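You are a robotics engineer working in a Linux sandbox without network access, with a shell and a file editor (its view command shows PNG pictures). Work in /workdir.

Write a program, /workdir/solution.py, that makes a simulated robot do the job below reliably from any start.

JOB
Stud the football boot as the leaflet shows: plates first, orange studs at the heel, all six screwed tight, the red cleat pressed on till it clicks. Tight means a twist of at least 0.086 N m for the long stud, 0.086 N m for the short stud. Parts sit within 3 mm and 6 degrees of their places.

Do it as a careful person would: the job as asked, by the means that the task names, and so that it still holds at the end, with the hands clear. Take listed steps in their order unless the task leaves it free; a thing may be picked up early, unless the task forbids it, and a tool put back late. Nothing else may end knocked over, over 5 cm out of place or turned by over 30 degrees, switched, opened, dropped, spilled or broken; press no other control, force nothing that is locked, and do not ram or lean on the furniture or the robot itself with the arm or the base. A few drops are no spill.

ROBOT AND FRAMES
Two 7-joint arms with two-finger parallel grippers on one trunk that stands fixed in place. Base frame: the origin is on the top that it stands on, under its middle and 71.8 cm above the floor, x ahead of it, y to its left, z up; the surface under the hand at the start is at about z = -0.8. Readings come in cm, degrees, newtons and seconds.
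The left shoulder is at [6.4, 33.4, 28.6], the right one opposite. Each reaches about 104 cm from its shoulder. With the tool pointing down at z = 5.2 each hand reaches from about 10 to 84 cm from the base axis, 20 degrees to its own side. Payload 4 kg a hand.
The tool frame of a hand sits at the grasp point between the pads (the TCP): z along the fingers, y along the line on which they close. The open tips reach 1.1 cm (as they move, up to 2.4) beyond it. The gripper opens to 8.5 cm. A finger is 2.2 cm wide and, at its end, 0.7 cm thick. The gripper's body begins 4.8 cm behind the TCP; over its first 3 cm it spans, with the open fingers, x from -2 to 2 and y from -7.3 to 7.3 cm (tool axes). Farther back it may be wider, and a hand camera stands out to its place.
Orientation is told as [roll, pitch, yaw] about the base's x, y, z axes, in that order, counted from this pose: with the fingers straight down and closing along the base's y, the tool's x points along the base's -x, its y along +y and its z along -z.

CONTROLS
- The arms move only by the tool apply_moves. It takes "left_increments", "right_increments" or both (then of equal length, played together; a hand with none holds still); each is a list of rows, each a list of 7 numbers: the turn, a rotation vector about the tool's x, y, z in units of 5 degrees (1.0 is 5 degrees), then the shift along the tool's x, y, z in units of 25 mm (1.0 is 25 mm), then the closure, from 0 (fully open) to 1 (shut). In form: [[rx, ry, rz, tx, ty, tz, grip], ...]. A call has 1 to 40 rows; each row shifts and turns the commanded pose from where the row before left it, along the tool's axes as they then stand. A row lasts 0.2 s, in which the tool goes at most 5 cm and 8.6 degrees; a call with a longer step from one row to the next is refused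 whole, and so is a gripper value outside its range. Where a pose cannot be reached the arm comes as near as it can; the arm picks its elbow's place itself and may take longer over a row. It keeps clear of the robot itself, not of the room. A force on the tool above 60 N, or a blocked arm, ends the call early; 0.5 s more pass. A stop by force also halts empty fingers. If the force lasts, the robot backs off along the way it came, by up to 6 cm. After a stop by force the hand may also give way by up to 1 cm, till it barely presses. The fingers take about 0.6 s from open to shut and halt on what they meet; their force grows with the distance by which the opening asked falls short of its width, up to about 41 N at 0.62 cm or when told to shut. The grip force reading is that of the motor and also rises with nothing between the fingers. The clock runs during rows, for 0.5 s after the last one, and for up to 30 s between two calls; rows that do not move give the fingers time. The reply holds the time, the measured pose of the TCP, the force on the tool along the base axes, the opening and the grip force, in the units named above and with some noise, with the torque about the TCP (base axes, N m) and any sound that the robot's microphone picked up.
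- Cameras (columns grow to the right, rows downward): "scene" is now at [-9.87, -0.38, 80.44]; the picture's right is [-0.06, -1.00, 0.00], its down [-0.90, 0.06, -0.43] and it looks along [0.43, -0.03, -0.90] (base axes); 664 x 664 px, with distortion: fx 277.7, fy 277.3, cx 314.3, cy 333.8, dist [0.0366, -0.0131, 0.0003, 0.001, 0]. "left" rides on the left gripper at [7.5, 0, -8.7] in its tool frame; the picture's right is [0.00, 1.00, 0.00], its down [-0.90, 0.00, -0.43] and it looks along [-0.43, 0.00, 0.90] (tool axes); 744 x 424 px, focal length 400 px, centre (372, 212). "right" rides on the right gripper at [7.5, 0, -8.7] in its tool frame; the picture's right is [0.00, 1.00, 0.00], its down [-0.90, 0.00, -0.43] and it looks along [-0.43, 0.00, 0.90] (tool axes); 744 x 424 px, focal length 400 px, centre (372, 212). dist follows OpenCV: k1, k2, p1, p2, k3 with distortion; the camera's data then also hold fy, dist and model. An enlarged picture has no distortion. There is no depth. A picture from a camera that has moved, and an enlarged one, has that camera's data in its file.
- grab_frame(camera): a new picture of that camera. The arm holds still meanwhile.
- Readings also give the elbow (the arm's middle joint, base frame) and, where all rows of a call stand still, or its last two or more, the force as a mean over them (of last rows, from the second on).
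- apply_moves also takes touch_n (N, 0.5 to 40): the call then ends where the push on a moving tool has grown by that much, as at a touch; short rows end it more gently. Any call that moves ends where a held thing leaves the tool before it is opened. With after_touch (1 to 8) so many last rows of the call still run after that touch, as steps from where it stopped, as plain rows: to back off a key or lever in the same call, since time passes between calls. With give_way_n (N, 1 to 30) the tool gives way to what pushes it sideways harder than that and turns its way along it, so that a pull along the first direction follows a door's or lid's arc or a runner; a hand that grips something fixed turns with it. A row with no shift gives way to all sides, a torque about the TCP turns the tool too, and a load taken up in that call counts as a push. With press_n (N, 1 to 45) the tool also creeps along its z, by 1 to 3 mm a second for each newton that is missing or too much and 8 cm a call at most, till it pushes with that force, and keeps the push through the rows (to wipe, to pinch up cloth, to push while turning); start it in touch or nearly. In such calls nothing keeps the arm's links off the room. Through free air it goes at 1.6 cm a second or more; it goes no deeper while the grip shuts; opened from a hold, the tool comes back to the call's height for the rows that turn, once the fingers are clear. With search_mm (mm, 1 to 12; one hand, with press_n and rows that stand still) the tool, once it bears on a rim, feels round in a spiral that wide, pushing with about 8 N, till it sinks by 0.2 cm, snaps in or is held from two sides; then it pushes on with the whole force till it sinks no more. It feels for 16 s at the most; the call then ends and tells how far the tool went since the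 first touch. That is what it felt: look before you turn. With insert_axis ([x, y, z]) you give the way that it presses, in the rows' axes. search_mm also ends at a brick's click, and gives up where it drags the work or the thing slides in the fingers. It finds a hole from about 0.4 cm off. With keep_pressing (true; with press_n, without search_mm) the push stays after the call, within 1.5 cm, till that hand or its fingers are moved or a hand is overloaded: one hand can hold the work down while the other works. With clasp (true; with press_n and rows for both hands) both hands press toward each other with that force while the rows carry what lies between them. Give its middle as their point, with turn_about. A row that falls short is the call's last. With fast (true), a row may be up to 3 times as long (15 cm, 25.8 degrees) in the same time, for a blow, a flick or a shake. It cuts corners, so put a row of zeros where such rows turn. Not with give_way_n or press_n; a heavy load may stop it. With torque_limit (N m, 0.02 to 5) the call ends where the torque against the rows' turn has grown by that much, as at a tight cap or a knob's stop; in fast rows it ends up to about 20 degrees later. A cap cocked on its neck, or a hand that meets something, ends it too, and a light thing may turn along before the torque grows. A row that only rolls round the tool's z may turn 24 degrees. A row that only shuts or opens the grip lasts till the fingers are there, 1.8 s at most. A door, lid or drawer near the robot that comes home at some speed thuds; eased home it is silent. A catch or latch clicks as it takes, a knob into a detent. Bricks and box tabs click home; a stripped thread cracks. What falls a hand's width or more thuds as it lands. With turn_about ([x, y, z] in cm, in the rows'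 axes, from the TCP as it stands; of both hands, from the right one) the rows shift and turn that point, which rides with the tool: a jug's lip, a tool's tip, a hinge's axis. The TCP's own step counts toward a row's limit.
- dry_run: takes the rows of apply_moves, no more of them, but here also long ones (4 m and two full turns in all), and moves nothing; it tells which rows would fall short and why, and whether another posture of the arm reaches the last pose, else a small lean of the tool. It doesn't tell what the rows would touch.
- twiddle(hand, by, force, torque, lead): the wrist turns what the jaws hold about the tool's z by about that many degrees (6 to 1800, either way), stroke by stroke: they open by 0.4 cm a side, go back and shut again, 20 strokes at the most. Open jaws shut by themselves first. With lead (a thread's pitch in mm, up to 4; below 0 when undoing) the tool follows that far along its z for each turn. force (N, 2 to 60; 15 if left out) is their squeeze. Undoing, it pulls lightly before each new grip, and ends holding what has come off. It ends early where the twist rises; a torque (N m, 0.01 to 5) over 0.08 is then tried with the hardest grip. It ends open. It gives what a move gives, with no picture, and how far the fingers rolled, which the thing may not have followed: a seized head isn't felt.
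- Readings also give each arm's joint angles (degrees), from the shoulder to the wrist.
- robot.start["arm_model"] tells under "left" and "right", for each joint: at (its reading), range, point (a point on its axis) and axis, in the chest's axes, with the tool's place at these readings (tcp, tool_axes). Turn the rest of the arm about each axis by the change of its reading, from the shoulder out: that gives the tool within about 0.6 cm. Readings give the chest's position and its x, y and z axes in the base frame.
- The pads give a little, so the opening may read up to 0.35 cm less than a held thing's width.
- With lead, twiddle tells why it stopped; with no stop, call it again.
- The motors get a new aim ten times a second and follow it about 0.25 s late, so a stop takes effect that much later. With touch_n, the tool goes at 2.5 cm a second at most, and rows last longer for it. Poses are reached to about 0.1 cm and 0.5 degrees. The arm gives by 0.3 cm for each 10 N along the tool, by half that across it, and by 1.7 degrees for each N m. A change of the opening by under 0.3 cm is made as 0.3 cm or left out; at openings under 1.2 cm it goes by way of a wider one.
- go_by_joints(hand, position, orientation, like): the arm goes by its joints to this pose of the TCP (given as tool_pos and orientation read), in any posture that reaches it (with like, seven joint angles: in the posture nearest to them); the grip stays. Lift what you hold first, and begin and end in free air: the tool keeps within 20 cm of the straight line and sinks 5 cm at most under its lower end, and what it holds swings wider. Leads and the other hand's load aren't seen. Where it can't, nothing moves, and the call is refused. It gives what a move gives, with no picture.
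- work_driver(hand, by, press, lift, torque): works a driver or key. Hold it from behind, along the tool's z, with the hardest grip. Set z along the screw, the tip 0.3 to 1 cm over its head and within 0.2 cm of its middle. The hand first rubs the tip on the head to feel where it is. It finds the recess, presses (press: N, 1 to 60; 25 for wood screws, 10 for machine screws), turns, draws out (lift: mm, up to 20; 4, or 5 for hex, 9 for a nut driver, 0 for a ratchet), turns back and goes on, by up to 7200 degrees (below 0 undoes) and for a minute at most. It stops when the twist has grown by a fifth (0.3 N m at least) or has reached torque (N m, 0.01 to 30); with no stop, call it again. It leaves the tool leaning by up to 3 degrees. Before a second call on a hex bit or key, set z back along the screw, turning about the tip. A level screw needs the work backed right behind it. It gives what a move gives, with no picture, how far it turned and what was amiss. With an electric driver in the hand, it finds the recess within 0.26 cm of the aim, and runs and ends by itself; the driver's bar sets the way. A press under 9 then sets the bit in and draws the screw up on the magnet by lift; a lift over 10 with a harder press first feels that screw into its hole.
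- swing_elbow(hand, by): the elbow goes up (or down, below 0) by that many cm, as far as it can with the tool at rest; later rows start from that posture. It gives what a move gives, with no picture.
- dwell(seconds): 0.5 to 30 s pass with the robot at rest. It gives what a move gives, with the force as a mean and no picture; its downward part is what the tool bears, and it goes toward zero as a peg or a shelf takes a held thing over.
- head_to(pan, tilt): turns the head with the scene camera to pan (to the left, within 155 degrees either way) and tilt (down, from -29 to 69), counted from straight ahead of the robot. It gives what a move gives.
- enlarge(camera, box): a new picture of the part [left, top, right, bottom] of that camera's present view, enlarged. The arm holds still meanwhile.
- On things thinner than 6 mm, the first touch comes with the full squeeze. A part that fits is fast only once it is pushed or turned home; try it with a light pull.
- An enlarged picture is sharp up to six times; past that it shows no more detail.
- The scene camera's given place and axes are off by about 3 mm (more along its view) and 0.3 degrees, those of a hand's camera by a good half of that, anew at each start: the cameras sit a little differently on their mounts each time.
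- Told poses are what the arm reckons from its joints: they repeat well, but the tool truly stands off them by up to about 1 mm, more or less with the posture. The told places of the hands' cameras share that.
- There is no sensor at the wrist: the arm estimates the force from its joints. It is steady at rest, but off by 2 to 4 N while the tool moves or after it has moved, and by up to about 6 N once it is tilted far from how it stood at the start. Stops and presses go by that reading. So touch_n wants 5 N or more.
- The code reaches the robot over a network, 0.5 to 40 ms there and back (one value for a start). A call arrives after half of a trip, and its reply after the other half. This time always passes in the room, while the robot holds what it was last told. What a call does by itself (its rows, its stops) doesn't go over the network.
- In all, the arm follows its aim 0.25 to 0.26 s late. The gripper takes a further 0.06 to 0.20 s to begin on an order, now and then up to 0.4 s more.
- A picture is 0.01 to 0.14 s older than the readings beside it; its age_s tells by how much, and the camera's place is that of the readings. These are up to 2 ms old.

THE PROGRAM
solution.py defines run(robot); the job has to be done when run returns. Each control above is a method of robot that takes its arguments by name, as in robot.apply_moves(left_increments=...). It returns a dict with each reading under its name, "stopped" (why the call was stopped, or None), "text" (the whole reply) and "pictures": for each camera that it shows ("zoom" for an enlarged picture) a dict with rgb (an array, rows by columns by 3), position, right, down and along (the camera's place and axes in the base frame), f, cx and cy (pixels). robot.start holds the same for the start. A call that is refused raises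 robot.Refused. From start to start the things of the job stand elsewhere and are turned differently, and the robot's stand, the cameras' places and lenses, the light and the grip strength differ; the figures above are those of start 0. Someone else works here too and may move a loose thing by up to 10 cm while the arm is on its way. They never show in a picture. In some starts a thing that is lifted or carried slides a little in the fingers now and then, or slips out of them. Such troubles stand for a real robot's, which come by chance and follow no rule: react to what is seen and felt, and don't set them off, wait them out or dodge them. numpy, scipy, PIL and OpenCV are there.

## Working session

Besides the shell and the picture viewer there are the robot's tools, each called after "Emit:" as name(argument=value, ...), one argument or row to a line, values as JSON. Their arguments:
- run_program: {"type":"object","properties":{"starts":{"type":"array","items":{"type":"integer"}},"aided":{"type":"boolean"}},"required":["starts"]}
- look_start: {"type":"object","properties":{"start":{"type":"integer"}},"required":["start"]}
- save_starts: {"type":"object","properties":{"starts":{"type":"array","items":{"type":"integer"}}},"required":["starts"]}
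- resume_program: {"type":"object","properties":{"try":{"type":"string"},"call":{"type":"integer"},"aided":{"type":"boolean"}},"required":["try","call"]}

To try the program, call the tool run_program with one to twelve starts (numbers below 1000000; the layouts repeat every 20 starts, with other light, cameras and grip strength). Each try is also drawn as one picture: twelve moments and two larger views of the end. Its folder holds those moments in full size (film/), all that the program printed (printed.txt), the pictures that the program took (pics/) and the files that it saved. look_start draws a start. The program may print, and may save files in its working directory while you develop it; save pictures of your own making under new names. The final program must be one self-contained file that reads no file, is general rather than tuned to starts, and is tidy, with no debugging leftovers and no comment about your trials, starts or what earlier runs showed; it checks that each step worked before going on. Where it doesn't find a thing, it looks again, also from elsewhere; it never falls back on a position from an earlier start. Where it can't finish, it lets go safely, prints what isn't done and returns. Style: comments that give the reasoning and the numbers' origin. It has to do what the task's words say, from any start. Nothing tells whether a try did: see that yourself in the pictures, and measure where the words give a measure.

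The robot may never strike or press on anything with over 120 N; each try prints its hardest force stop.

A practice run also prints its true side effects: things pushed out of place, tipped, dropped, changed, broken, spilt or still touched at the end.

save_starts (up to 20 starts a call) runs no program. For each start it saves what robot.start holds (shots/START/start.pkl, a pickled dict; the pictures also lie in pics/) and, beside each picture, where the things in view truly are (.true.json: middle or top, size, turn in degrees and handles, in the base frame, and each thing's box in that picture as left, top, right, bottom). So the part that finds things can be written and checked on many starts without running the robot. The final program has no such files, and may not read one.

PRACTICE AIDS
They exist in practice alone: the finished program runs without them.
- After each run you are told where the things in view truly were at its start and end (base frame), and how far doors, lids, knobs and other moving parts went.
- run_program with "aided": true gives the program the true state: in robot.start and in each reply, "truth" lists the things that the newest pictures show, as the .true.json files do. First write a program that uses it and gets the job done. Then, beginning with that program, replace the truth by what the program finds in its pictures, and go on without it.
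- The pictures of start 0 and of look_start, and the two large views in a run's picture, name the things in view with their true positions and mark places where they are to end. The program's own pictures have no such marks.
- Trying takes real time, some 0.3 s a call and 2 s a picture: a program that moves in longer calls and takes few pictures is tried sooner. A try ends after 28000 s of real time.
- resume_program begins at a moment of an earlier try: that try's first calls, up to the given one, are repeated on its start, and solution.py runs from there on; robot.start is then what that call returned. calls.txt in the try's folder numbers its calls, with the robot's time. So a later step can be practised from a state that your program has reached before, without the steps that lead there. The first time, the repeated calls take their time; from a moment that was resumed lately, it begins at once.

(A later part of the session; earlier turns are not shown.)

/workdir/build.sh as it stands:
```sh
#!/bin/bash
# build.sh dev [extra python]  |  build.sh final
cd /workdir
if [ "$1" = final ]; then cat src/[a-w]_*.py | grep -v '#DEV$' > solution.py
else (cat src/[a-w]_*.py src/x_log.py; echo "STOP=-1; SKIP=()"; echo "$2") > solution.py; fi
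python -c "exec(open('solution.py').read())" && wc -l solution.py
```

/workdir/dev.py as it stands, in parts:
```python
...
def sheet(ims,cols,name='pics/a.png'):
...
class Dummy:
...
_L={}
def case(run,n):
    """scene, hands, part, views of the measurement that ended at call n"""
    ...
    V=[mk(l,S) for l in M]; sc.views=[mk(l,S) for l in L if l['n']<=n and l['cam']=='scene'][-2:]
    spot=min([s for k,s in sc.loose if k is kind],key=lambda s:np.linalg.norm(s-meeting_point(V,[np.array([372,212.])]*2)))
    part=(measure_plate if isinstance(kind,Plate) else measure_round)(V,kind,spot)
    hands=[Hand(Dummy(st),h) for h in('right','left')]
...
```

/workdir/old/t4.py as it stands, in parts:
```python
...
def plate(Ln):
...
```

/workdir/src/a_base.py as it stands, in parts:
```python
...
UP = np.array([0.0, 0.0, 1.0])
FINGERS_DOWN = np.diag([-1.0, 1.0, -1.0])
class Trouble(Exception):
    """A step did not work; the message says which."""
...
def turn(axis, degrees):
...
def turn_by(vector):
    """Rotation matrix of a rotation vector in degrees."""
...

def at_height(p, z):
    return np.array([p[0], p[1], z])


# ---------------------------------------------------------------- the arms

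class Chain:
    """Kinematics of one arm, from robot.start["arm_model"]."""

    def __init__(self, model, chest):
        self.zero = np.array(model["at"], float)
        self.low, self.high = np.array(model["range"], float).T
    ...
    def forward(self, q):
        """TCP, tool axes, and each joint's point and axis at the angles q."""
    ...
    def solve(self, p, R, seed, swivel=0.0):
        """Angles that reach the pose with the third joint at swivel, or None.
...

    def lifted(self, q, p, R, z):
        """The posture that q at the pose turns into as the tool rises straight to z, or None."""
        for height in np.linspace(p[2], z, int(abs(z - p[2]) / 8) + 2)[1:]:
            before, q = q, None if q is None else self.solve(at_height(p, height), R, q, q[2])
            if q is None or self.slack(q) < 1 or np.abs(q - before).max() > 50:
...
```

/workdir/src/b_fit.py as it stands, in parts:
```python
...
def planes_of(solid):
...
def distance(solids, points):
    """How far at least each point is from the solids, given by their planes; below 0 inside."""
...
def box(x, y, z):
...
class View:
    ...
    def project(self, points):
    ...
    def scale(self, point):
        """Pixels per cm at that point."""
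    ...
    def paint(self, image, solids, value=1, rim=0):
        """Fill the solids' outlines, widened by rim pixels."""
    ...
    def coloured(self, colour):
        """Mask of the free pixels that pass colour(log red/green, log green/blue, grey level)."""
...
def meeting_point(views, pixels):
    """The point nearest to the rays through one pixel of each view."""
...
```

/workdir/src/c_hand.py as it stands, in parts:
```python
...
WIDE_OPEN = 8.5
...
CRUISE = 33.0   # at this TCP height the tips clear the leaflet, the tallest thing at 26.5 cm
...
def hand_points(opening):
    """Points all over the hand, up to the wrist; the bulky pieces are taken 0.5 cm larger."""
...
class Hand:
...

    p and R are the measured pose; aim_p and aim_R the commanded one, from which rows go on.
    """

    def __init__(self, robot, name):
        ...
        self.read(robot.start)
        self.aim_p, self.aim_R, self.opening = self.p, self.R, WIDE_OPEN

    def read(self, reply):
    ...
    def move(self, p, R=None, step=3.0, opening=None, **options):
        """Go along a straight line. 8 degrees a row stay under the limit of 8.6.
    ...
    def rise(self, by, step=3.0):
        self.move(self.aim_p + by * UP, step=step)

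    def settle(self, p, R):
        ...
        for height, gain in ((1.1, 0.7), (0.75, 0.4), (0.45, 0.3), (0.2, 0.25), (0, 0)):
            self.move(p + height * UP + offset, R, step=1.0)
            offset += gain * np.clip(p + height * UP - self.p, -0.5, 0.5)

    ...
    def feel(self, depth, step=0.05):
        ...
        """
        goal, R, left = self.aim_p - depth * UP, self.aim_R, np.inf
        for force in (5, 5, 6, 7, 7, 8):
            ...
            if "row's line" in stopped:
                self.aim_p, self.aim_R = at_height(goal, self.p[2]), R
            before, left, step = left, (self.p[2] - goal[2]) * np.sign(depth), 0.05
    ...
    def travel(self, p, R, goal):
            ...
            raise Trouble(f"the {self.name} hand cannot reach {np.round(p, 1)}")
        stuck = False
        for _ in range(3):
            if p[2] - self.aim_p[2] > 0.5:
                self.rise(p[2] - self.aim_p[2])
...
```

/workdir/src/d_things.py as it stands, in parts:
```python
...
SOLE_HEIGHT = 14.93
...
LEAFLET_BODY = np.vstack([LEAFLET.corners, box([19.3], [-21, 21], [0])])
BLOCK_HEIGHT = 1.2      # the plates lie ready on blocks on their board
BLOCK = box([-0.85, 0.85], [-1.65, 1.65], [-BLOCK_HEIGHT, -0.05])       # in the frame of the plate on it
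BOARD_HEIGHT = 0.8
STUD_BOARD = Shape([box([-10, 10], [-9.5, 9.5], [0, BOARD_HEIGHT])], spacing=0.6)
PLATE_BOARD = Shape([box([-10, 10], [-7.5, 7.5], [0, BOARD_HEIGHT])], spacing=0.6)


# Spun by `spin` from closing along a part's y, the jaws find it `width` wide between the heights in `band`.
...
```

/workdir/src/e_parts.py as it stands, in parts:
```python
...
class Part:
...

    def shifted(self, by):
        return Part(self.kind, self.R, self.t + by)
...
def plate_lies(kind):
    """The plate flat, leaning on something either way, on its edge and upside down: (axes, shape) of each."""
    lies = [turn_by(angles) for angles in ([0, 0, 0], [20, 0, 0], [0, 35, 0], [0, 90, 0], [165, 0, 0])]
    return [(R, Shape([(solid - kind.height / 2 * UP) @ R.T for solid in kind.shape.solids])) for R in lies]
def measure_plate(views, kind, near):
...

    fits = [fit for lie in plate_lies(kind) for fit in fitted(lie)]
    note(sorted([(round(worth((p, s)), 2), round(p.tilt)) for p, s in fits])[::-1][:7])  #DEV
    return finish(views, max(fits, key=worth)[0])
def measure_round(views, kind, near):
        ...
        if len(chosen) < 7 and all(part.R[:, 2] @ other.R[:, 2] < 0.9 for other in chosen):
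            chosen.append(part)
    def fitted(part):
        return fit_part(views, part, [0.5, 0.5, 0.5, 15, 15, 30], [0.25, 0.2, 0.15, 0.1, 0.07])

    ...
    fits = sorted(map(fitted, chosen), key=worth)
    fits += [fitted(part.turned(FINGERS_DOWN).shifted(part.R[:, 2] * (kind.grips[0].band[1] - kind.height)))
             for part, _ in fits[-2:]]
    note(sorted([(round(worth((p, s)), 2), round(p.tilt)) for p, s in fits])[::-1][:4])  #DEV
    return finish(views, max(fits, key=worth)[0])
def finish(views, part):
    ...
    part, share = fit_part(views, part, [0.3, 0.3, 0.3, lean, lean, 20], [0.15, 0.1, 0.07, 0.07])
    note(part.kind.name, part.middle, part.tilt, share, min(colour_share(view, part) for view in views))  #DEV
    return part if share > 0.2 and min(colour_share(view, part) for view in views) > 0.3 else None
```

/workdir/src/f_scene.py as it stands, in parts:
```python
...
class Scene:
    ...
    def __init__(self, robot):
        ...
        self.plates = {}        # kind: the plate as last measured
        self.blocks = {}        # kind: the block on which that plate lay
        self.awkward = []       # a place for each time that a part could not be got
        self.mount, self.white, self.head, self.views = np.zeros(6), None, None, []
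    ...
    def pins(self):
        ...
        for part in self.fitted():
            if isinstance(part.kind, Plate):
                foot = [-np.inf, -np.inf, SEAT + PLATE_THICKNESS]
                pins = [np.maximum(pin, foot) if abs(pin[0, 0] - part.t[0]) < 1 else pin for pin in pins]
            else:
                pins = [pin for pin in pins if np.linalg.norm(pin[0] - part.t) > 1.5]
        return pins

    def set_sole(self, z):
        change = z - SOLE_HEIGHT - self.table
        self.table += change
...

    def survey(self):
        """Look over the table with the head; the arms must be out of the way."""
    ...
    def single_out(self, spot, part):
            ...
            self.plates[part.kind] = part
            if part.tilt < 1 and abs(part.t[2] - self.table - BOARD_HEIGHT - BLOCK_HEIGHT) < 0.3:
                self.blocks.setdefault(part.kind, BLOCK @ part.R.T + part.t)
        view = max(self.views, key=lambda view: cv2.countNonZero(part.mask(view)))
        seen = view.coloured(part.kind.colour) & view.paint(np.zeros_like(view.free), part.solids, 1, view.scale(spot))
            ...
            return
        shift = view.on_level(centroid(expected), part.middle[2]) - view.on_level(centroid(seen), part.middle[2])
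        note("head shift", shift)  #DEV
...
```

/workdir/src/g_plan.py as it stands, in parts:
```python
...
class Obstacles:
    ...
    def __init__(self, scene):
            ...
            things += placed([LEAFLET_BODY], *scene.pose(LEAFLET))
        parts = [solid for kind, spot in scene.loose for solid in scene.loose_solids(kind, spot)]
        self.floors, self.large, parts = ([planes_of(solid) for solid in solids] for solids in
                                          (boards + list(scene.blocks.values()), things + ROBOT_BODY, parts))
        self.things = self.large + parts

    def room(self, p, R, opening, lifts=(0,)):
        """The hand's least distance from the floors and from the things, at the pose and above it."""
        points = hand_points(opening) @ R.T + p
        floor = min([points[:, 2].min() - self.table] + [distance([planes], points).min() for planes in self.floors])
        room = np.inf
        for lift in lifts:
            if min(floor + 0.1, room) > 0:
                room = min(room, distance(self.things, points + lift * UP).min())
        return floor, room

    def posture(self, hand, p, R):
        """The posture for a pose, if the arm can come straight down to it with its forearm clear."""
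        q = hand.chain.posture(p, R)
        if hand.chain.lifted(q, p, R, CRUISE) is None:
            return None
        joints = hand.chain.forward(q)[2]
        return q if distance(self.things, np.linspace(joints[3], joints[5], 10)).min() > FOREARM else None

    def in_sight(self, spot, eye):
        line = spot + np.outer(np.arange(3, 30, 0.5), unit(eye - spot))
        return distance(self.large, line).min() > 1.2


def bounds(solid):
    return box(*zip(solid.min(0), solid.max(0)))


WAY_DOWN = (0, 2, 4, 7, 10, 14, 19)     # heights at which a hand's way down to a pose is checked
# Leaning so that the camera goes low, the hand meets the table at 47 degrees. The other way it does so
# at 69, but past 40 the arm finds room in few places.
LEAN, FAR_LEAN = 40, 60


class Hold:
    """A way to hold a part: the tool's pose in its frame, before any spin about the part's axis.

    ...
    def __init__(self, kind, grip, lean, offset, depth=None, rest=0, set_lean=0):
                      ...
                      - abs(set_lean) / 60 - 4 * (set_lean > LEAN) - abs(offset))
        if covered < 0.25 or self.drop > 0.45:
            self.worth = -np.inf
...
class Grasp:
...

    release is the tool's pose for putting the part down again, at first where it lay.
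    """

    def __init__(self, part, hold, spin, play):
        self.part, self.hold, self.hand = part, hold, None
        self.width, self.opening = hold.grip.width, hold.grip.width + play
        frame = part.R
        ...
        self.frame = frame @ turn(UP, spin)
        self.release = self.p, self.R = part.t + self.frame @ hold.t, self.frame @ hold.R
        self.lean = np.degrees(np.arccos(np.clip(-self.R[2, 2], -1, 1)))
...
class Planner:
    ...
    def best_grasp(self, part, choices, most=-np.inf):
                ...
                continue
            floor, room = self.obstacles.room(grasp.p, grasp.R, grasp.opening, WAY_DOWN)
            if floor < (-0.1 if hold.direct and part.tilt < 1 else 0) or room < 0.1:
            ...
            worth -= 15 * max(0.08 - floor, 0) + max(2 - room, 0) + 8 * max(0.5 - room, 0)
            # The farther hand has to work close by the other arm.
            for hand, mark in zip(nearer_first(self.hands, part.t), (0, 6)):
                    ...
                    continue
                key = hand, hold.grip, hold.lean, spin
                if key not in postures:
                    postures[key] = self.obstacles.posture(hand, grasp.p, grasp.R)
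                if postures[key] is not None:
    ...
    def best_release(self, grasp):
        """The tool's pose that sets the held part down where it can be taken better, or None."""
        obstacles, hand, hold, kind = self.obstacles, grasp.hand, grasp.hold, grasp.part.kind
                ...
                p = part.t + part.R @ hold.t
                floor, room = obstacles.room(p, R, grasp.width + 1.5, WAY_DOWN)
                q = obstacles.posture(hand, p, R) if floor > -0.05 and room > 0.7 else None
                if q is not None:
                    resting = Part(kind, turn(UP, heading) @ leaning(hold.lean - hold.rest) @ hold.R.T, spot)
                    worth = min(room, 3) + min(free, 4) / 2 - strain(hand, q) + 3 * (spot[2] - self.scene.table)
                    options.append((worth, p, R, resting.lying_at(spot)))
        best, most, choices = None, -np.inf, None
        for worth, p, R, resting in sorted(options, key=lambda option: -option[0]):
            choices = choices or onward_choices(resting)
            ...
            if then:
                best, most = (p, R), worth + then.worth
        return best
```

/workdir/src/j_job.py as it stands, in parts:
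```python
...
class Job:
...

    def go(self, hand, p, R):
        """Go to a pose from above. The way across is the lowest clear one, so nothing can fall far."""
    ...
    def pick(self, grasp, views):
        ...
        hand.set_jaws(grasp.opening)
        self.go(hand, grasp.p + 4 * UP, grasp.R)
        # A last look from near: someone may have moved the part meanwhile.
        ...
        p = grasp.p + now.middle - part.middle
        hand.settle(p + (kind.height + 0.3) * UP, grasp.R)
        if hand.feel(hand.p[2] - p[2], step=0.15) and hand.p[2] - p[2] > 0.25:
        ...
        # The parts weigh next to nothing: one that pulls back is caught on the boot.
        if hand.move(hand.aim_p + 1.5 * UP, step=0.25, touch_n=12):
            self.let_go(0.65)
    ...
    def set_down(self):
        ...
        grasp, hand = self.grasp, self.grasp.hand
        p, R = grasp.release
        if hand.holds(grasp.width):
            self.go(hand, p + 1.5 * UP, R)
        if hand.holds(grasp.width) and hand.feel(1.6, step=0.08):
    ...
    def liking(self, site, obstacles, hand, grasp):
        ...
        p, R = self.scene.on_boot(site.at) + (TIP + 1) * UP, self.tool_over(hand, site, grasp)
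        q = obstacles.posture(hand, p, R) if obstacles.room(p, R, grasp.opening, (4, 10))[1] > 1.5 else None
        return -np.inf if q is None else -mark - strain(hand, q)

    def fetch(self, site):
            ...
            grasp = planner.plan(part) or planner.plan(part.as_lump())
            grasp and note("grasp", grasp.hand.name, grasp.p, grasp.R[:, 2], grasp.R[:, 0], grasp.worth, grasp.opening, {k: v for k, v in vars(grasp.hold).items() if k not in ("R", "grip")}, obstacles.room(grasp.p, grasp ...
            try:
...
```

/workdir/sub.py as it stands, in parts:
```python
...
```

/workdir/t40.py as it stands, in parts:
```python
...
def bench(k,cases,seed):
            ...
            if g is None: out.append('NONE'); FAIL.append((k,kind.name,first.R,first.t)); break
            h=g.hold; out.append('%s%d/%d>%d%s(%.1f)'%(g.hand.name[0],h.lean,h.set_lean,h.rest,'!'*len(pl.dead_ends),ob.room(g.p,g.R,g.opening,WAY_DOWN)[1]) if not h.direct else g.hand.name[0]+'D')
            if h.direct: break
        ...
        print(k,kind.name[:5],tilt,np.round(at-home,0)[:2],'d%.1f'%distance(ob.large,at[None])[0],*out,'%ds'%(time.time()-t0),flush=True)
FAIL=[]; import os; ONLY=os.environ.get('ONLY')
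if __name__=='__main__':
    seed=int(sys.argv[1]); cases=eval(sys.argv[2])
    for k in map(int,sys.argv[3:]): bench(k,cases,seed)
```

```bash
cd /workdir && cat > e1.py <<'E'
from sub import *
sub('a','''def at_height(p, z):
    return np.array([p[0], p[1], z])
''','''def at_height(p, z):
    return np.array([p[0], p[1], z])


OVER_BOOT = 22.0    # at this TCP height the fingers, and a part in them, clear the studded sole


def above(p, z, way):
    """The point at height z on the way up from p, which runs along `way` till it is over the boot."""
    return at_height(p + max(min(z, OVER_BOOT) - p[2], 0) * way, z)
''')
sub('a','''    def lifted(self, q, p, R, z):
        """The posture that q at the pose turns into as the tool rises straight to z, or None."""''','''    def lifted(self, q, p, R, z, way):
        """The posture that q at the pose turns into as the tool rises to z, or None."""''')
sub('a','self.solve(at_height(p, height), R, q, q[2])','self.solve(above(p, height, way), R, q, q[2])')
sub('c','''    p and R are the measured pose; aim_p and aim_R the commanded one, from which rows go on.
''','''    p and R are the measured pose; aim_p and aim_R the commanded one, from which rows go on.
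    way is the tool's step for each cm that it rises: straight up, unless it has reached in at a slant.
''')
sub('c','self.aim_p, self.aim_R, self.opening = self.p, self.R, WIDE_OPEN','self.aim_p, self.aim_R, self.opening, self.way = self.p, self.R, WIDE_OPEN, UP')
sub('c','self.move(self.aim_p + by * UP, step=step)','self.move(self.aim_p + by * self.way, step=step)')
sub('c','''            self.move(p + height * UP + offset, R, step=1.0)
            offset += gain * np.clip(p + height * UP - self.p, -0.5, 0.5)''','''            self.move(p + height * self.way + offset, R, step=1.0)
            offset += gain * np.clip(p + height * self.way - self.p, -0.5, 0.5)''')
sub('c','goal, R, left = self.aim_p - depth * UP,','goal, R, left = self.aim_p - depth * self.way,')
sub('c','self.aim_p, self.aim_R = at_height(goal, self.p[2]), R','self.aim_p, self.aim_R = goal + (self.p[2] - goal[2]) * self.way, R')
sub('c','''        stuck = False
        for _ in range(3):
''','''        if self.way is not UP:
            self.rise(max(min(p[2], OVER_BOOT) - self.aim_p[2], 0))
        self.way, stuck = UP, False
        for _ in range(3):
''')
cut('g','        parts = [solid for kind, spot','    def in_sight','''        parts = [solid for kind, spot in scene.loose for solid in scene.loose_solids(kind, spot)]
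        tall, low = scene.clutter()
        self.floors, self.large, parts, self.clutter = ([planes_of(solid) for solid in solids] for solids in (
            boards + scene.blocks(), things + ROBOT_BODY + [tall], parts, [low]))
        self.things = self.large + parts

    def room(self, p, R, opening):
        """The hand's least distance from the floors and from the things."""
        points = hand_points(opening) @ R.T + p
        floor = min([points[:, 2].min() - self.table] + [distance([planes], points).min() for planes in self.floors])
        return floor, distance(self.things, points).min() if floor > -0.1 else 0

    def way_in(self, p, R, opening):
        """The same all along the way down to the pose, and that way.

        It is straight, unless slanting half as much as the fingers gives more room, as under the boot.
        """
        floor, room = self.room(p, R, opening)
        points, best, most = hand_points(opening) @ R.T + p, UP, 0
        for way, margin in ((UP, 0), ((UP - R[:, 2]) / (1 - R[2, 2]), 0.1)):
            least = min(room, 1.5) if margin else room
            for height in (2, 4, 7, 10, 13, 16, 19):
                if least > most + margin:
                    least = min(least, distance(self.things, points + height * way).min())
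            if least > most + margin:
                best, most = way, least
        return floor, most, best

    def is_cluttered(self, p, R, opening):
        return distance(self.clutter, hand_points(opening) @ R.T + p).min() < 0

    def posture(self, hand, p, R, way=UP):
        """The posture for a pose, if the arm can come down to it with its forearm clear."""
        q = hand.chain.posture(p, R)
        if hand.chain.lifted(q, p, R, CRUISE, way) is None:
            return None
        joints = hand.chain.forward(q)[2]
        return q if distance(self.things, np.linspace(joints[3], joints[5], 10)).min() > FOREARM else None

''')
sub('g','''WAY_DOWN = (0, 2, 4, 7, 10, 14, 19)     # heights at which a hand's way down to a pose is checked
''','')
sub('g','''        if covered < 0.25 or self.drop > 0.45:''','''        # Beside a rib, the fingers have to stay above the plate.
        if covered < 0.25 or self.drop > 0.45 or grip.band[0] and fingers[:, 2].min() < grip.band[0] + 0.05:''')
sub('g','''    release is the tool's pose for putting the part down again, at first where it lay.
''','''    The planner adds the hand, its way down, and release: the pose and the way for putting the part down again.
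''')
sub('g','''        self.part, self.hold, self.hand = part, hold, None
''','''        self.part, self.hold = part, hold
        self.hand = self.way = self.release = self.worth = None
''')
sub('g','self.release = self.p, self.R = part.t','self.p, self.R = part.t')
cut('g','            floor, room = self.obstacles.room(grasp.p','            # The farther hand','''            floor, room, grasp.way = self.obstacles.way_in(grasp.p, grasp.R, grasp.opening)
            if floor < (-0.1 if hold.direct and part.tilt < 1 else 0) or room < 0.1:
                continue
            grasp.release = grasp.p, grasp.R, grasp.way
            worth -= 15 * max(0.08 - floor, 0) + max(2 - room, 0) + 8 * max(0.5 - room, 0)
            worth -= 4 * self.obstacles.is_cluttered(grasp.p, grasp.R, grasp.opening)
''')
sub('g','''                key = hand, hold.grip, hold.lean, spin
''','''                key = hand, hold.grip, hold.lean, spin, grasp.way is UP
''')
sub('g','self.obstacles.posture(hand, grasp.p, grasp.R)','self.obstacles.posture(hand, *grasp.release)')
sub('g','''        """The tool's pose that sets''','''        """The tool's pose and way that set''')
sub('g','''                floor, room = obstacles.room(p, R, grasp.width + 1.5, WAY_DOWN)
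                q = obstacles.posture(hand, p, R) if floor > -0.05 and room > 0.7 else None
                if q is not None:''','''                floor, room, way = obstacles.way_in(p, R, grasp.width + 1.5)
                q = obstacles.posture(hand, p, R, way) if floor > -0.05 and room > 0.7 else None
                if q is not None and not obstacles.is_cluttered(p, R, grasp.width + 1.5):''')
sub('g','options.append((worth, p, R, resting','options.append((worth, (p, R, way), resting')
sub('g','for worth, p, R, resting in sorted','for worth, release, resting in sorted')
sub('g','best, most = (p, R), worth + then.worth','best, most = release, worth + then.worth')
sub('f','''        self.blocks = {}        # kind: the block on which that plate lay
''','')
sub('f','''            if part.tilt < 1 and abs(part.t[2] - self.table - BOARD_HEIGHT - BLOCK_HEIGHT) < 0.3:
                self.blocks.setdefault(part.kind, BLOCK @ part.R.T + part.t)
''','')
sub('f','''    def set_sole(self, z):''','''    def blocks(self):
        """The blocks on the plates' board; the single one is on the boot's side."""
        if PLATE_BOARD not in self.places:
            return []
        R, t = self.pose(PLATE_BOARD)
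        return placed([block * [1, np.sign((self.boot[:3] - t) @ R[:, 1]), 1] for block in BLOCKS], R, t)

    def clutter(self):
        """Ample room for the things that the job does not need, and which are not measured.

        Tall ones like the lamp stand to the left of the leaflet; shoes and tins lie beyond the plates' board.
        """
        x, y = self.boot[:2]
        return box([x + 30, 120], [y + 8, 120], [-2, 45]), box([10, 120], [y + 32, 120], [-2, 11])

    def set_sole(self, z):''')
cut('d','BLOCK_HEIGHT = 1.2','STUD_BOARD =','''BOARD_HEIGHT = 0.8
BLOCK_HEIGHT = 1.2      # the plates lie ready on blocks on their board
BLOCKS = [box([-1.65, 1.65], [-0.85, 0.85], [0, BLOCK_HEIGHT - 0.05]) + [x, y, BOARD_HEIGHT]
          for x, y in ((0, 4), (-5, -4), (5, -4))]
''')
cut('j','    def go(self','    def survey','''    def go(self, hand, p, R, way=UP):
        """Go to a pose from above. The way across is the lowest clear one, so nothing can fall far."""
        self.park(but=hand)
        obstacles = self.scene.obstacles()
        posture = hand.chain.posture(p, R)
        for z in (9, OVER_BOOT, 25, 28, CRUISE):
            z = max(z, p[2], min(hand.aim_p[2], CRUISE))
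            start, end = above(hand.aim_p, max(z, hand.aim_p[2]), hand.way), above(p, z, way)
            goal = hand.chain.lifted(posture, p, R, z, way)
            if z >= CRUISE or goal is not None and all(
                    min(obstacles.room(*pose)) > 1.6 and not obstacles.is_cluttered(*pose)
                    for pose in hand.route(start, end, R, goal)):
                break
        hand.travel(end, R, goal)
        if p[2] < SOLE_HEIGHT:
            # Down among the things on the table, not all of which are known, the hand goes by feel.
            if z > OVER_BOOT:
                hand.move(above(p, OVER_BOOT, way), R)
            hand.way = way
            hand.move(p, R, step=0.5, touch_n=15)
        elif np.linalg.norm(hand.aim_p - p) > 0.2:
            hand.move(p, R)
        if np.linalg.norm(hand.p - p) > 0.6:
            raise Trouble(f"the {hand.name} hand was stopped on its way")

''')
sub('j','self.go(hand, grasp.p + 4 * UP, grasp.R)','self.go(hand, grasp.p + 4 * grasp.way, grasp.R, grasp.way)')
sub('j','hand.settle(p + (kind.height + 0.3) * UP, grasp.R)','hand.settle(p + (kind.height + 0.3) * hand.way, grasp.R)')
sub('j','hand.move(hand.aim_p + 1.5 * UP, step=0.25, touch_n=12)','hand.move(hand.aim_p + 1.5 * hand.way, step=0.25, touch_n=12)')
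sub('j','''        p, R = grasp.release
''','''        p, R, way = grasp.release
''')
sub('j','self.go(hand, p + 1.5 * UP, R)','self.go(hand, p + 1.5 * way, R, way)')
sub('j','''        q = obstacles.posture(hand, p, R) if obstacles.room(p, R, grasp.opening, (4, 10))[1] > 1.5 else None
''','''        room = min(obstacles.room(p + height * UP, R, grasp.opening)[1] for height in (4, 10))
        q = obstacles.posture(hand, p, R) if room > 1.5 else None
''')
sub('j','obstacles.room(grasp.p, grasp.R, grasp.opening, WAY_DOWN)','obstacles.way_in(grasp.p, grasp.R, grasp.opening)')
sub('t40.py',"ob.room(g.p,g.R,g.opening,WAY_DOWN)[1]) if not h.direct else g.hand.name[0]+'D')","ob.way_in(g.p,g.R,g.opening)[1]) if not h.direct else g.hand.name[0]+'D'); out[-1]+='s'*(g.way is not UP)")
E
python e1.py && ./build.sh dev && python t43.py; for k in 219 211 214 118 205 201 202 207; do echo == $k; grep TROUBLE runs/030_start$k/notes.txt | grep -v slipped | cut -c1-90; done
```

```text
2194 solution.py
green 43 [[0.45, 0.48, 0.8], [0.88, 0.88, 0.9]]
blue  38 [[0.53, 0.58, 0.76], [0.91, 0.91, 0.93]]
black 28 [[0.46, 0.56, 0.77], [0.65, 0.78, 0.86]]
red c 68 [[0.48, 0.67, 0.85], [0.62, 0.88, 0.95]]
long  75 [[0.64, 0.77, 0.86], [0.54, 0.62, 0.78]]
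short 108 [[0.66, 0.72, 0.88], [0.24, 0.8, 0.88]]
030:118 330 black [28.0, -21.0] 0.6 0 180 0.43 0.85
030:118 473 black [21.0, 47.0] 72.5 19 180 0.26 0.9
030:118 489 black [31.0, -25.0] 0.6 0 180 0.48 0.85
030:118 534 black [28.0, -27.0] 0.5 0 180 0.53 0.89
030:201 890 short [43.0, 27.0] 36.0 133 0 0.26 0.66
030:201 916 short [43.0, 28.0] 36.2 162 0 0.25 0.75
030:201 1017 short [43.0, 28.0] 36.1 119 0 0.24 0.78
030:201 1035 short [43.0, 28.0] 36.0 123 0 0.26 0.75
030:201 1048 short [45.0, 28.0] 37.4 76 0 0.29 0.73
030:202 232 black [21.0, 0.0] 25.0 171 180 0.27 0.96
030:202 313 black [21.0, 2.0] 23.4 83 180 0.62 0.85
030:205 281 black [39.0, -7.0] 23.2 89 168 0.24 0.52
030:205 302 black [43.0, 41.0] 33.0 88 168 0.37 0.43
030:205 315 green [37.0, 53.0] 42.1 0 0 0.27 0.91
030:205 329 green [36.0, 54.0] 42.2 15 0 0.23 0.87
030:205 343 green [36.0, 53.0] 41.7 155 0 0.25 0.91
030:205 390 green [36.0, 56.0] 44.8 157 0 0.27 0.89
030:205 462 black [45.0, 41.0] 33.6 84 180 0.42 0.37
030:205 476 black [42.0, 40.0] 32.1 87 180 0.42 0.41
030:205 485 black [42.0, 41.0] 32.2 82 180 0.32 0.46
030:205 498 black [44.0, 40.0] 32.9 86 180 0.46 0.39
030:207 303 black [25.0, -5.0] 21.2 167 12 0.23 0.99
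030:211 254 black [20.0, 2.0] 21.4 84 178 0.58 0.87
030:211 267 black [20.0, 1.0] 22.6 167 178 0.21 0.98
030:211 281 black [20.0, 0.0] 22.6 171 178 0.21 0.98
030:211 300 black [20.0, 1.0] 22.2 84 178 0.64 0.89
030:214 231 black [24.0, -2.0] 22.3 174 176 0.32 0.99
030:214 644 short [52.0, 28.0] 38.1 126 0 0.25 0.74
030:214 716 short [52.0, 29.0] 38.3 124 0 0.21 0.77
030:219 1230 short [51.0, 32.0] 26.1 131 90 0.29 0.77
== 219
247 455s TROUBLE the fingers met something beside the black plate
816 1402s TROUBLE the short stud is no longer where it was
1230 2101s TROUBLE the fingers cannot get at the short stud
1244 2125s TROUBLE the fingers cannot get at the short stud
1253 2142s TROUBLE the fingers cannot get at the short stud
1262 2160s TROUBLE the fingers cannot get at the short stud
1271 2179s TROUBLE the fingers cannot get at the short stud
1280 2197s TROUBLE the fingers cannot get at the short stud
1289 2216s TROUBLE the fingers cannot get at the short stud
== 211
254 481s TROUBLE the fingers cannot get at the black plate
267 519s TROUBLE the fingers cannot get at the black plate
281 557s TROUBLE the fingers cannot get at the black plate
290 585s TROUBLE the fingers cannot get at the black plate
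300 614s TROUBLE the fingers cannot get at the black plate
310 644s TROUBLE the fingers cannot get at the black plate
319 671s TROUBLE the fingers cannot get at the black plate
359 744s TROUBLE the fingers cannot get at the red cleat
371 775s TROUBLE the fingers cannot get at the red cleat
383 807s TROUBLE the fingers cannot get at the red cleat
396 840s TROUBLE the fingers cannot get at the red cleat
408 874s TROUBLE the fingers cannot get at the red cleat
420 907s TROUBLE the fingers cannot get at the red cleat
432 940s TROUBLE the fingers cannot get at the red cleat
721 1444s TROUBLE the short stud is no longer where it was
== 214
93 191s TROUBLE the fingers cannot get at the green plate
102 208s TROUBLE the fingers cannot get at the green plate
111 226s TROUBLE the fingers cannot get at the green plate
231 438s TROUBLE the fingers cannot get at the black plate
240 464s TROUBLE the fingers cannot get at the black plate
249 490s TROUBLE the fingers cannot get at the black plate
304 600s TROUBLE the fingers cannot get at the black plate
313 627s TROUBLE the fingers cannot get at the black plate
322 653s TROUBLE the fingers cannot get at the black plate
331 679s TROUBLE the fingers cannot get at the black plate
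644 1190s TROUBLE the fingers cannot get at the short stud
653 1212s TROUBLE the fingers cannot get at the short stud
662 1234s TROUBLE the fingers cannot get at the short stud
671 1258s TROUBLE the fingers cannot get at the short stud
680 1281s TROUBLE the fingers cannot get at the short stud
694 1311s TROUBLE the fingers cannot get at the short stud
707 1339s TROUBLE the fingers cannot get at the short stud
716 1363s TROUBLE the fingers cannot get at the short stud
== 118
92 186s TROUBLE the fingers cannot get at the green plate
101 202s TROUBLE the fingers cannot get at the green plate
110 217s TROUBLE the fingers cannot get at the green plate
260 479s TROUBLE the fingers cannot get at the black plate
315 603s TROUBLE the fingers cannot get at the black plate
343 649s TROUBLE the fingers missed the black plate
363 682s TROUBLE the fingers met something beside the green plate
384 718s TROUBLE the fingers met something beside the green plate
405 753s TROUBLE the fingers met something beside the green plate
426 787s TROUBLE the fingers met something beside the green plate
473 871s TROUBLE the fingers cannot get at the black plate
501 916s TROUBLE the fingers missed the black plate
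524 953s TROUBLE the fingers missed the black plate
546 986s TROUBLE the fingers missed the black plate
== 205
90 180s TROUBLE the fingers cannot get at the green plate
99 196s TROUBLE the fingers cannot get at the green plate
108 212s TROUBLE the fingers cannot get at the green plate
158 301s TROUBLE the fingers met something beside the blue plate
182 344s TROUBLE the fingers met something beside the blue plate
205 386s TROUBLE the fingers met something beside the blue plate
265 492s TROUBLE the black plate is no longer where it was
293 546s TROUBLE the fingers missed the black plate
305 577s TROUBLE the left hand was stopped on its way
319 602s TROUBLE the green plate is no longer where it was
333 627s TROUBLE the green plate is no longer where it was
358 679s TROUBLE the fingers missed the green plate
394 751s TROUBLE the green plate is no longer where it was
466 893s TROUBLE the left hand was stopped on its way
476 910s TROUBLE the fingers cannot get at the black plate
488 934s TROUBLE the left hand was stopped on its way
502 960s TROUBLE the black plate is no longer where it was
== 201
179 320s TROUBLE the fingers met something beside the blue plate
200 359s TROUBLE the fingers met something beside the blue plate
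221 397s TROUBLE the fingers met something beside the blue plate
548 944s TROUBLE the left hand was stopped on its way
565 988s TROUBLE the left hand was stopped on its way
582 1034s TROUBLE the left hand was stopped on its way
604 1085s TROUBLE the left hand was stopped on its way
890 1528s TROUBLE the fingers cannot get at the short stud
907 1558s TROUBLE the fingers cannot get at the short stud
927 1603s TROUBLE the fingers met something beside the short stud
937 1618s TROUBLE the fingers cannot get at the short stud
952 1667s TROUBLE the left hand was stopped on its way
969 1715s TROUBLE the left hand was stopped on its way
986 1762s TROUBLE the left hand was stopped on its way
1004 1808s TROUBLE the left hand was stopped on its way
1017 1829s TROUBLE the fingers cannot get at the short stud
1026 1847s TROUBLE the fingers cannot get at the short stud
1035 1864s TROUBLE the fingers cannot get at the short stud
1048 1888s TROUBLE the fingers cannot get at the short stud
== 202
93 187s TROUBLE the fingers cannot get at the green plate
105 208s TROUBLE the fingers cannot get at the green plate
117 228s TROUBLE the fingers cannot get at the green plate
232 427s TROUBLE the fingers cannot get at the black plate
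243 455s TROUBLE the fingers cannot get at the black plate
253 480s TROUBLE the fingers cannot get at the black plate
266 506s TROUBLE the fingers cannot get at the green plate
278 526s TROUBLE the fingers cannot get at the green plate
290 547s TROUBLE the fingers cannot get at the green plate
303 569s TROUBLE the fingers cannot get at the green plate
313 592s TROUBLE the fingers cannot get at the black plate
323 619s TROUBLE the fingers cannot get at the black plate
333 645s TROUBLE the fingers cannot get at the black plate
342 670s TROUBLE the fingers cannot get at the black plate
== 207
100 192s TROUBLE the fingers met something beside the green plate
200 369s TROUBLE the blue plate is no longer where it was
223 414s TROUBLE the fingers met something beside the blue plate
240 452s TROUBLE the blue plate is no longer where it was
285 525s TROUBLE the fingers cannot get at the black plate
294 543s TROUBLE the fingers cannot get at the black plate
303 564s TROUBLE the fingers cannot get at the black plate
315 588s TROUBLE the fingers cannot get at the blue plate
327 610s TROUBLE the fingers cannot get at the blue plate
339 632s TROUBLE the fingers cannot get at the blue plate
352 654s TROUBLE the fingers cannot get at the blue plate
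361 671s TROUBLE the fingers cannot get at the black plate
370 692s TROUBLE the fingers cannot get at the black plate
379 711s TROUBLE the fingers cannot get at the black plate
388 732s TROUBLE the fingers cannot get at the black plate
```

```bash
cd /workdir && cat > e2.py <<'E'
from sub import *
sub('e','''    """The plate flat, leaning on something either way, on its edge and upside down: (axes, shape) of each."""
    lies = [turn_by(angles) for angles in ([0, 0, 0], [20, 0, 0], [0, 35, 0], [0, 90, 0], [165, 0, 0])]''','''    """The plate flat, leaning on something either way, on its edge and on its rib: (axes, shape) of each."""
    lies = [turn_by(angles) for angles in ([0, 0, 0], [20, 0, 0], [0, 35, 0], [0, 90, 0], [165, 0, 0], [180, 0, 0])]''')
cut('e','    note(part.kind.name, part.middle, part.tilt, share',None,'''    colour = min(colour_share(view, part) for view in views)
    note(part.kind.name, part.middle, part.tilt, share, colour)  #DEV
    # Other things of a like colour bear out up to a third of a part's edges; the part itself half or more.
    return part if share > 0.4 and colour > (0.55 if isinstance(part.kind, Plate) else 0.3) else None
''')
E
python e2.py && cat > t46.py <<'E'
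exec(open('dev.py').read())
NM={'green':'green stud','blue ':'blue stud','black':'black stud','red c':'centre','long ':'long','short':'short'}
OUT=[]
def note(*a): OUT.append(a)
def cases(k,pre='030'):
    N=open('runs/%s_start%d/notes.txt'%(pre,k)).read().split('\n'); seen=[]; last=None
    for line in N:
        m=re.match(r'(\d+) \S+ (\w+ (?:plate|stud|cleat)) \[(.*?)\] (\S+) (\S+) (\S+)',line)
        if m: last=int(m[1]),m[2],np.array(m[3].split(),float)
        if 'TROUBLE' in line and 'slipped' not in line and last and not any(s[1]==last[1] and np.linalg.norm(s[2]-last[2])<0.5 for s in seen): seen.append(last)
    return seen
def one(k,n,pre='030'):
    run='%s_start%d'%(pre,k); sc,hands,part,V,spot=case(run,n)
    sc_=[o for o in OUT if len(o)==5][-1:]; 
    if not part: print(k,n,'none',[round(float(x),2) for s in sc_ for x in s[2:]],flush=True); return
    T=[t for l in _L['runs/'+run][1] if n-8<=l['n']<=n for t in l['truth'] or [] if t['name'].startswith(NM[part.kind.name[:5]])]
    t=min(T,key=lambda t:np.linalg.norm(t['centre']-part.middle),default=None)
    raw=part; part=sc.grounded(part); OUT.clear(); sc.single_out(spot,part); shift=[o[1] for o in OUT]
    J=Job(Dummy(_L['runs/'+run][0])); J.scene=sc; J.hands=hands; ob=sc.obstacles(); site=[s for s in sc.sites if s.kind is part.kind and not s.done][0]
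    t0=time.time(); pl=Planner(sc,hands,functools.partial(J.liking,site,ob)); g=pl.plan(part) or pl.plan(part.as_lump())
    s='NONE'
    if g: h=g.hold; s='%s%s g%d %d/%d>%d %s(%.1f)%s w%.0f'%('L'*isinstance(g.part.kind,Lump),g.hand.name[0],h.grip.spin,h.lean,h.set_lean,h.rest,'D'*h.direct,ob.way_in(g.p,g.R,g.opening)[1],'s'*(g.way is not UP),g.worth)
    print(k,n,part.kind.name[:5],np.round((part.middle-sc.boot[:3])@turn(UP,sc.boot[3])+[0,0,14.93],1),'t%d/%s'%(part.tilt,t and t['tilt']),'err%.1f'%(np.linalg.norm(t['centre']-part.middle) if t else 99),'sh%.2f'%sc_[0][3],'bot%.1f'%(raw.bottom-sc.table),'d%.1f'%distance(ob.large,part.middle[None])[0],np.round(shift,1).ravel()[:2],s,'%ds'%(time.time()-t0),flush=True)
    return sc,hands,part,V,g
if __name__=='__main__':
    for k in map(int,sys.argv[1:]):
        for n,_,_ in cases(k): one(k,n)
E
export OMP_NUM_THREADS=1 OPENBLAS_NUM_THREADS=1; (python t46.py 219 211 214 118 202 > o1.txt 2>&1 &  python t46.py 205 201 207 > o2.txt 2>&1; wait); cat o1.txt o2.txt
```

```text
219 236 none []
219 812 short [30.5 -3.3  1.6] t0/0 err0.2 sh0.91 bot0.8 d13.0 [ 0.2 -0.3] r g0 -20/0>0 D(3.4) w17 1s
219 1230 none [130.77, 0.29, 0.77]
211 254 black [ 7.7 -5.6  1.4] t83/178 err22.1 sh0.62 bot-0.4 d0.2 [] NONE 1s
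211 267 black [ 7.1 -5.7  1.5] t83/178 err21.7 sh0.58 bot0.2 d0.3 [] NONE 1s
211 290 none [171.77, 0.21, 0.97]
211 300 none [171.72, 0.22, 0.97]
Traceback (most recent call last):
  File "/workdir/t46.py", line 27, in <module>
    for n,_,_ in cases(k): one(k,n)
                           ~~~^^^^^
  File "/workdir/t46.py", line 13, in one
    run='%s_start%d'%(pre,k); sc,hands,part,V,spot=case(run,n)
                                                   ~~~~^^^^^^^
  File "<string>", line 55, in case
ValueError: min() iterable argument is empty
205 90 green [-12.1   1.8   0.5] t0/0 err0.1 sh0.49 bot0.2 d3.1 [ 1.2 -0.3] NONE 1s
Traceback (most recent call last):
  File "/workdir/t46.py", line 27, in <module>
    for n,_,_ in cases(k): one(k,n)
                           ~~~^^^^^
  File "/workdir/t46.py", line 13, in one
    run='%s_start%d'%(pre,k); sc,hands,part,V,spot=case(run,n)
                                                   ~~~~^^^^^^^
  File "<string>", line 55, in case
ValueError: min() iterable argument is empty
```

```bash
cd /workdir && python - <<'E'
from sub import *
sub('dev.py','''    spot=min([s for k,s in sc.loose if k is kind],key=lambda s:np.linalg.norm(s-meeting_point(V,[np.array([372,212.])]*2)))
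''','''    at=meeting_point(V,[np.array(v.free.shape[::-1])/2 for v in V]); spot=([s for k,s in sc.loose if k is kind and np.linalg.norm(s-at)<1.5]+[at])[0]
''')
E
export OMP_NUM_THREADS=1 OPENBLAS_NUM_THREADS=1; (python t46.py 219 211 214 118 202 > o1.txt 2>&1 &  python t46.py 205 201 207 > o2.txt 2>&1; wait); cat o1.txt o2.txt | grep -v none
```

```text
219 236 black [-14.5   5.2   1.4] t0/0 err0.1 sh0.87 bot0.8 d5.4 [] l g0 0/0>0 D(0.4) w15 0s
219 812 short [30.5 -3.3  1.6] t0/0 err0.2 sh0.91 bot0.8 d13.0 [ 0.2 -0.3] r g0 -20/0>0 D(3.4) w17 1s
211 254 black [ 7.7 -5.6  1.4] t83/178 err22.1 sh0.62 bot-0.4 d0.2 [] NONE 1s
211 267 black [ 7.1 -5.7  1.5] t83/178 err21.7 sh0.58 bot0.2 d0.3 [] NONE 1s
211 359 red c [6.2 4.9 2.3] t0/0 err0.3 sh0.79 bot1.5 d1.1 [] l g0 -30/0>0 D(0.4)s w14 0s
211 717 short [24.6 10.5  1.5] t0/0 err0.1 sh0.82 bot0.7 d8.2 [0.  0.2] r g0 0/0>0 D(3.5) w20 0s
214 93 green [-21.6   5.1   1.3] t0/0 err0.0 sh0.70 bot0.6 d12.3 [ 0.1 -0. ] NONE 0s
118 92 green [-12.7   4.3   1. ] t22/22 err0.1 sh0.84 bot0.0 d3.7 [] NONE 0s
118 315 black [29.7  1.2  1.4] t176/180 err0.1 sh0.78 bot0.6 d12.3 [] r g90 140/-25>165 (1.3) w-6 2s
118 330 black [29.7  1.2  1.4] t178/180 err0.2 sh0.45 bot0.6 d12.3 [] r g90 140/-25>165 (1.3) w-5 2s
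118 489 black [32.9  4.2  2.1] t0/180 err0.6 sh0.48 bot1.5 d9.9 [] r g0 -10/0>0 D(2.6) w19 0s
118 534 black [35.7  1.   1.4] t179/180 err0.1 sh0.67 bot0.6 d12.2 [] r g90 160/-5>165 (1.6) w-4 2s
202 93 green [-12.8   3.    0.5] t0/0 err0.1 sh0.88 bot-0.0 d3.8 [] NONE 0s
202 313 black [ 7.1 -5.4  0.3] t82/180 err23.7 sh0.62 bot-1.1 d-0.3 [] NONE 0s
205 90 green [-12.1   1.8   0.5] t0/0 err0.1 sh0.49 bot0.2 d3.1 [ 1.2 -0.3] NONE 0s
205 147 blue  [-13.1   6.9   0.5] t0/4 err0.4 sh0.59 bot0.2 d4.1 [] l g0 10/0>0 D(0.5) w17 0s
201 168 blue  [-13.8  10.    1.3] t0/0 err0.2 sh0.69 bot0.6 d4.8 [-1.3 -0.6] NONE 0s
201 543 long  [ 27.3 -14.5   0.9] t88/90 err0.1 sh0.85 bot-0.2 d4.5 [-0.  -0.1] l g0 -80/10>-90 (0.2) w-10 12s
207 89 green [-11.7  12.2   0.5] t0/0 err0.1 sh0.79 bot0.0 d6.2 [-1.6 -0.1] l g90 0/0>0 D(1.2) w18 0s
207 196 blue  [-10.9   5.8   0.6] t0/0 err0.1 sh0.81 bot-0.0 d1.9 [] l g0 -20/0>0 D(0.1)s w12 0s
207 285 black [-12.    0.7   1.1] t12/12 err0.1 sh0.78 bot0.0 d3.0 [] NONE 1s
```

```bash
cd /workdir && cat > t47.py <<'E'
exec(open('t46.py').read().split("if __name__")[0])
ims=[]
for k,n in eval(sys.argv[1]):
    sc,hands,part,V,g=one(k,n)
    for v in V[:1]:
        im=v.rgb.copy()
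        for sol,c in ((sc.blocks(),(255,255,0)),([s for kd,sp in sc.loose for s in sc.loose_solids(kd,sp)],(255,0,255)),(placed(BOOT_BODY,*sc.pose(SOLE)),(255,0,0)),(placed(PLATE_BOARD.solids,*sc.pose(PLATE_BOARD)),(0,255,255))):
            for s in sol: cv2.polylines(im,[cv2.convexHull(np.round(v.project(s)).astype(np.int32))],True,c,1)
        ims.append(cv2.resize(im,None,fx=.7,fy=.7,interpolation=cv2.INTER_AREA))
sheet(ims,2)
E
python t47.py "[(202,93),(214,93),(118,92),(205,90),(201,168),(207,285)]" >/dev/null
```

```text
(no output)
```

View /workdir/pics/a.png

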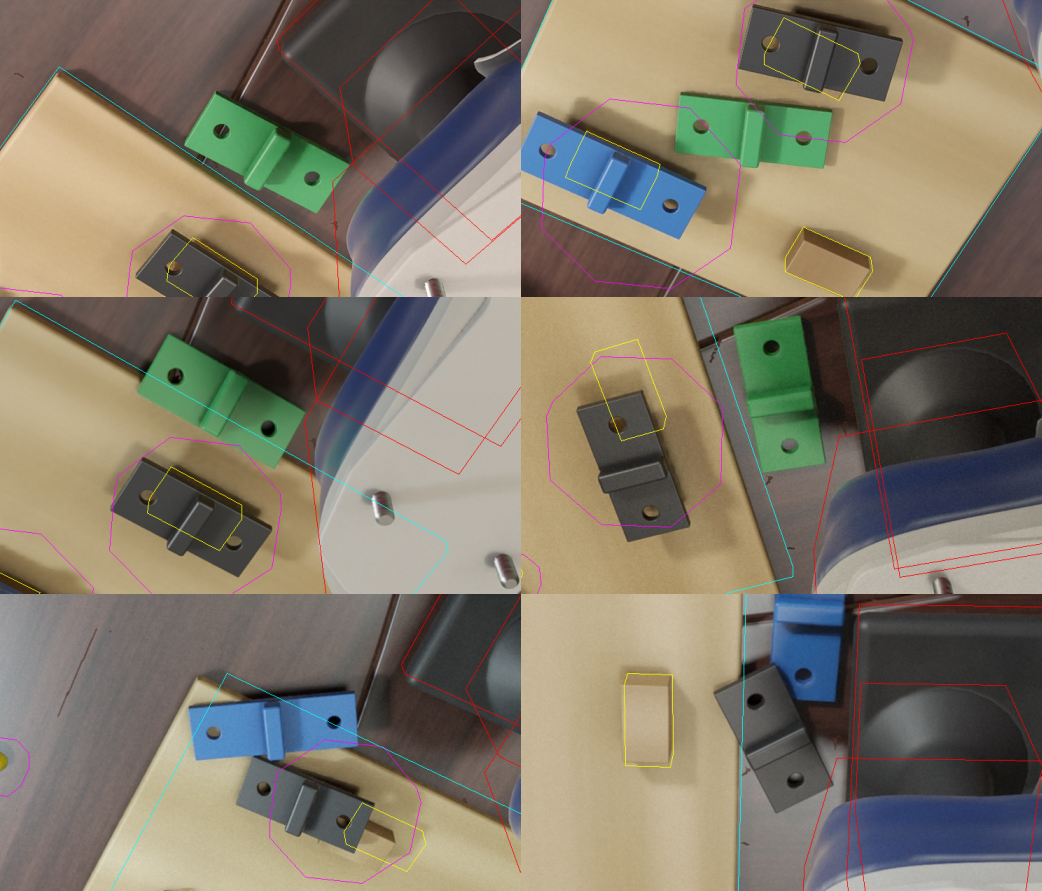

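```bash
cd /workdir && python - <<'E'
from sub import *
cut('f','        if isinstance(part.kind, Plate):\n            self.plates','        shift = view.on_level','''        if isinstance(part.kind, Plate):
            self.plates[part.kind] = part
            return      # glare may hide one end of it from the head
        view = max(self.views, key=lambda view: cv2.countNonZero(part.mask(view)))
        seen = view.coloured(part.kind.colour) & view.paint(np.zeros_like(view.free), part.solids, 1, view.scale(spot))
        expected = part.mask(view)
        if not 0.4 < cv2.countNonZero(seen) / (cv2.countNonZero(expected) + 1) < 1.6:
            return
''')
sub('t46.py',"    J=Job(","    import os\n    if os.environ.get('BARE'): sc.loose=[]\n    J=Job(")
E
cat > t48.py <<'E'
exec(open('t46.py').read().split("if __name__")[0])
for k,n in eval(sys.argv[1]): one(k,n)
E
BARE=1 python t48.py "[(202,93),(214,93),(118,92),(205,90),(201,168),(207,285),(207,196),(205,147)]"
```

```text
202 93 green [-12.8   3.    0.5] t0/0 err0.1 sh0.88 bot-0.0 d3.8 [] l g0 -30/0>0 D(1.1)s w13 0s
214 93 green [-21.6   5.1   1.3] t0/0 err0.0 sh0.70 bot0.6 d12.3 [] l g0 0/0>0 D(2.3) w19 0s
118 92 green [-12.7   4.3   1. ] t22/22 err0.1 sh0.84 bot0.0 d3.7 [] l g0 -60/-40>0 (1.5)s w4 6s
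205 90 green [-12.1   1.8   0.5] t0/0 err0.1 sh0.49 bot0.2 d3.1 [] l g0 -30/0>0 D(1.0)s w12 0s
201 168 blue  [-13.8  10.    1.3] t0/0 err0.2 sh0.69 bot0.6 d4.8 [] l g0 0/0>0 D(1.6) w19 0s
207 285 black [-12.    0.7   1.1] t12/12 err0.1 sh0.78 bot0.0 d3.0 [] NONE 1s
207 196 blue  [-10.9   5.8   0.6] t0/0 err0.1 sh0.81 bot-0.0 d1.9 [] l g0 -30/0>0 D(0.7)s w14 0s
205 147 blue  [-13.1   6.9   0.5] t0/4 err0.4 sh0.59 bot0.2 d4.1 [] l g0 -10/0>0 D(1.0)s w17 0s
```

```bash
cd /workdir && python - <<'E'
from sub import *
sub('e',', [165, 0, 0], [180, 0, 0])]',', [165, 0, 0])]')
sub('e','on its edge and on its rib:','on its edge and upside down:')
sub('e','''    def shifted(self, by):''','''    def flipped(self, height):
        """The part turned over so that what is under that height keeps its place."""
        return self.turned(FINGERS_DOWN).shifted(self.R[:, 2] * (height - self.kind.height))

    def shifted(self, by):''')
sub('e','''    fits = [fit for lie in plate_lies(kind) for fit in fitted(lie)]
''','''    # Turned over, a plate keeps its outline but for the rib: try the best two that way as well.
    fits = sorted((fit for lie in plate_lies(kind) for fit in fitted(lie)), key=worth)
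    fits += [fit_part(views, part.flipped(PLATE_THICKNESS), [0.3, 0.3, 0.3, 5, 5, 5], [0.3, 0.2, 0.1, 0.07])
             for part, _ in fits[-2:]]
''')
sub('e','''    fits += [fitted(part.turned(FINGERS_DOWN).shifted(part.R[:, 2] * (kind.grips[0].band[1] - kind.height)))
             for part, _ in fits[-2:]]
''','''    fits += [fitted(part.flipped(kind.grips[0].band[1])) for part, _ in fits[-2:]]
''')
sub('e','''            chosen.append(part)
    def fitted''','''            chosen.append(part)

    def fitted''')
E
python t48.py "[(118,315),(118,330),(118,489),(118,534)]"; python t47.py "[(118,330),(118,489),(211,254),(202,313),(201,543),(219,236)]" >/dev/null
```

```text
118 315 black [29.7  1.2  1.4] t176/180 err0.1 sh0.78 bot0.6 d12.3 [] r g90 140/-25>165 (1.3) w-6 3s
118 330 black [29.7  1.2  1.4] t178/180 err0.2 sh0.46 bot0.6 d12.3 [] r g90 140/-25>165 (1.3) w-5 2s
118 489 black [32.8  4.2  1.4] t178/180 err0.1 sh0.59 bot0.7 d9.5 [] r g90 160/-5>165 (1.6) w-4 2s
118 534 black [35.7  1.   1.4] t179/180 err0.1 sh0.67 bot0.6 d12.2 [] r g90 160/-5>165 (1.6) w-4 2s
```

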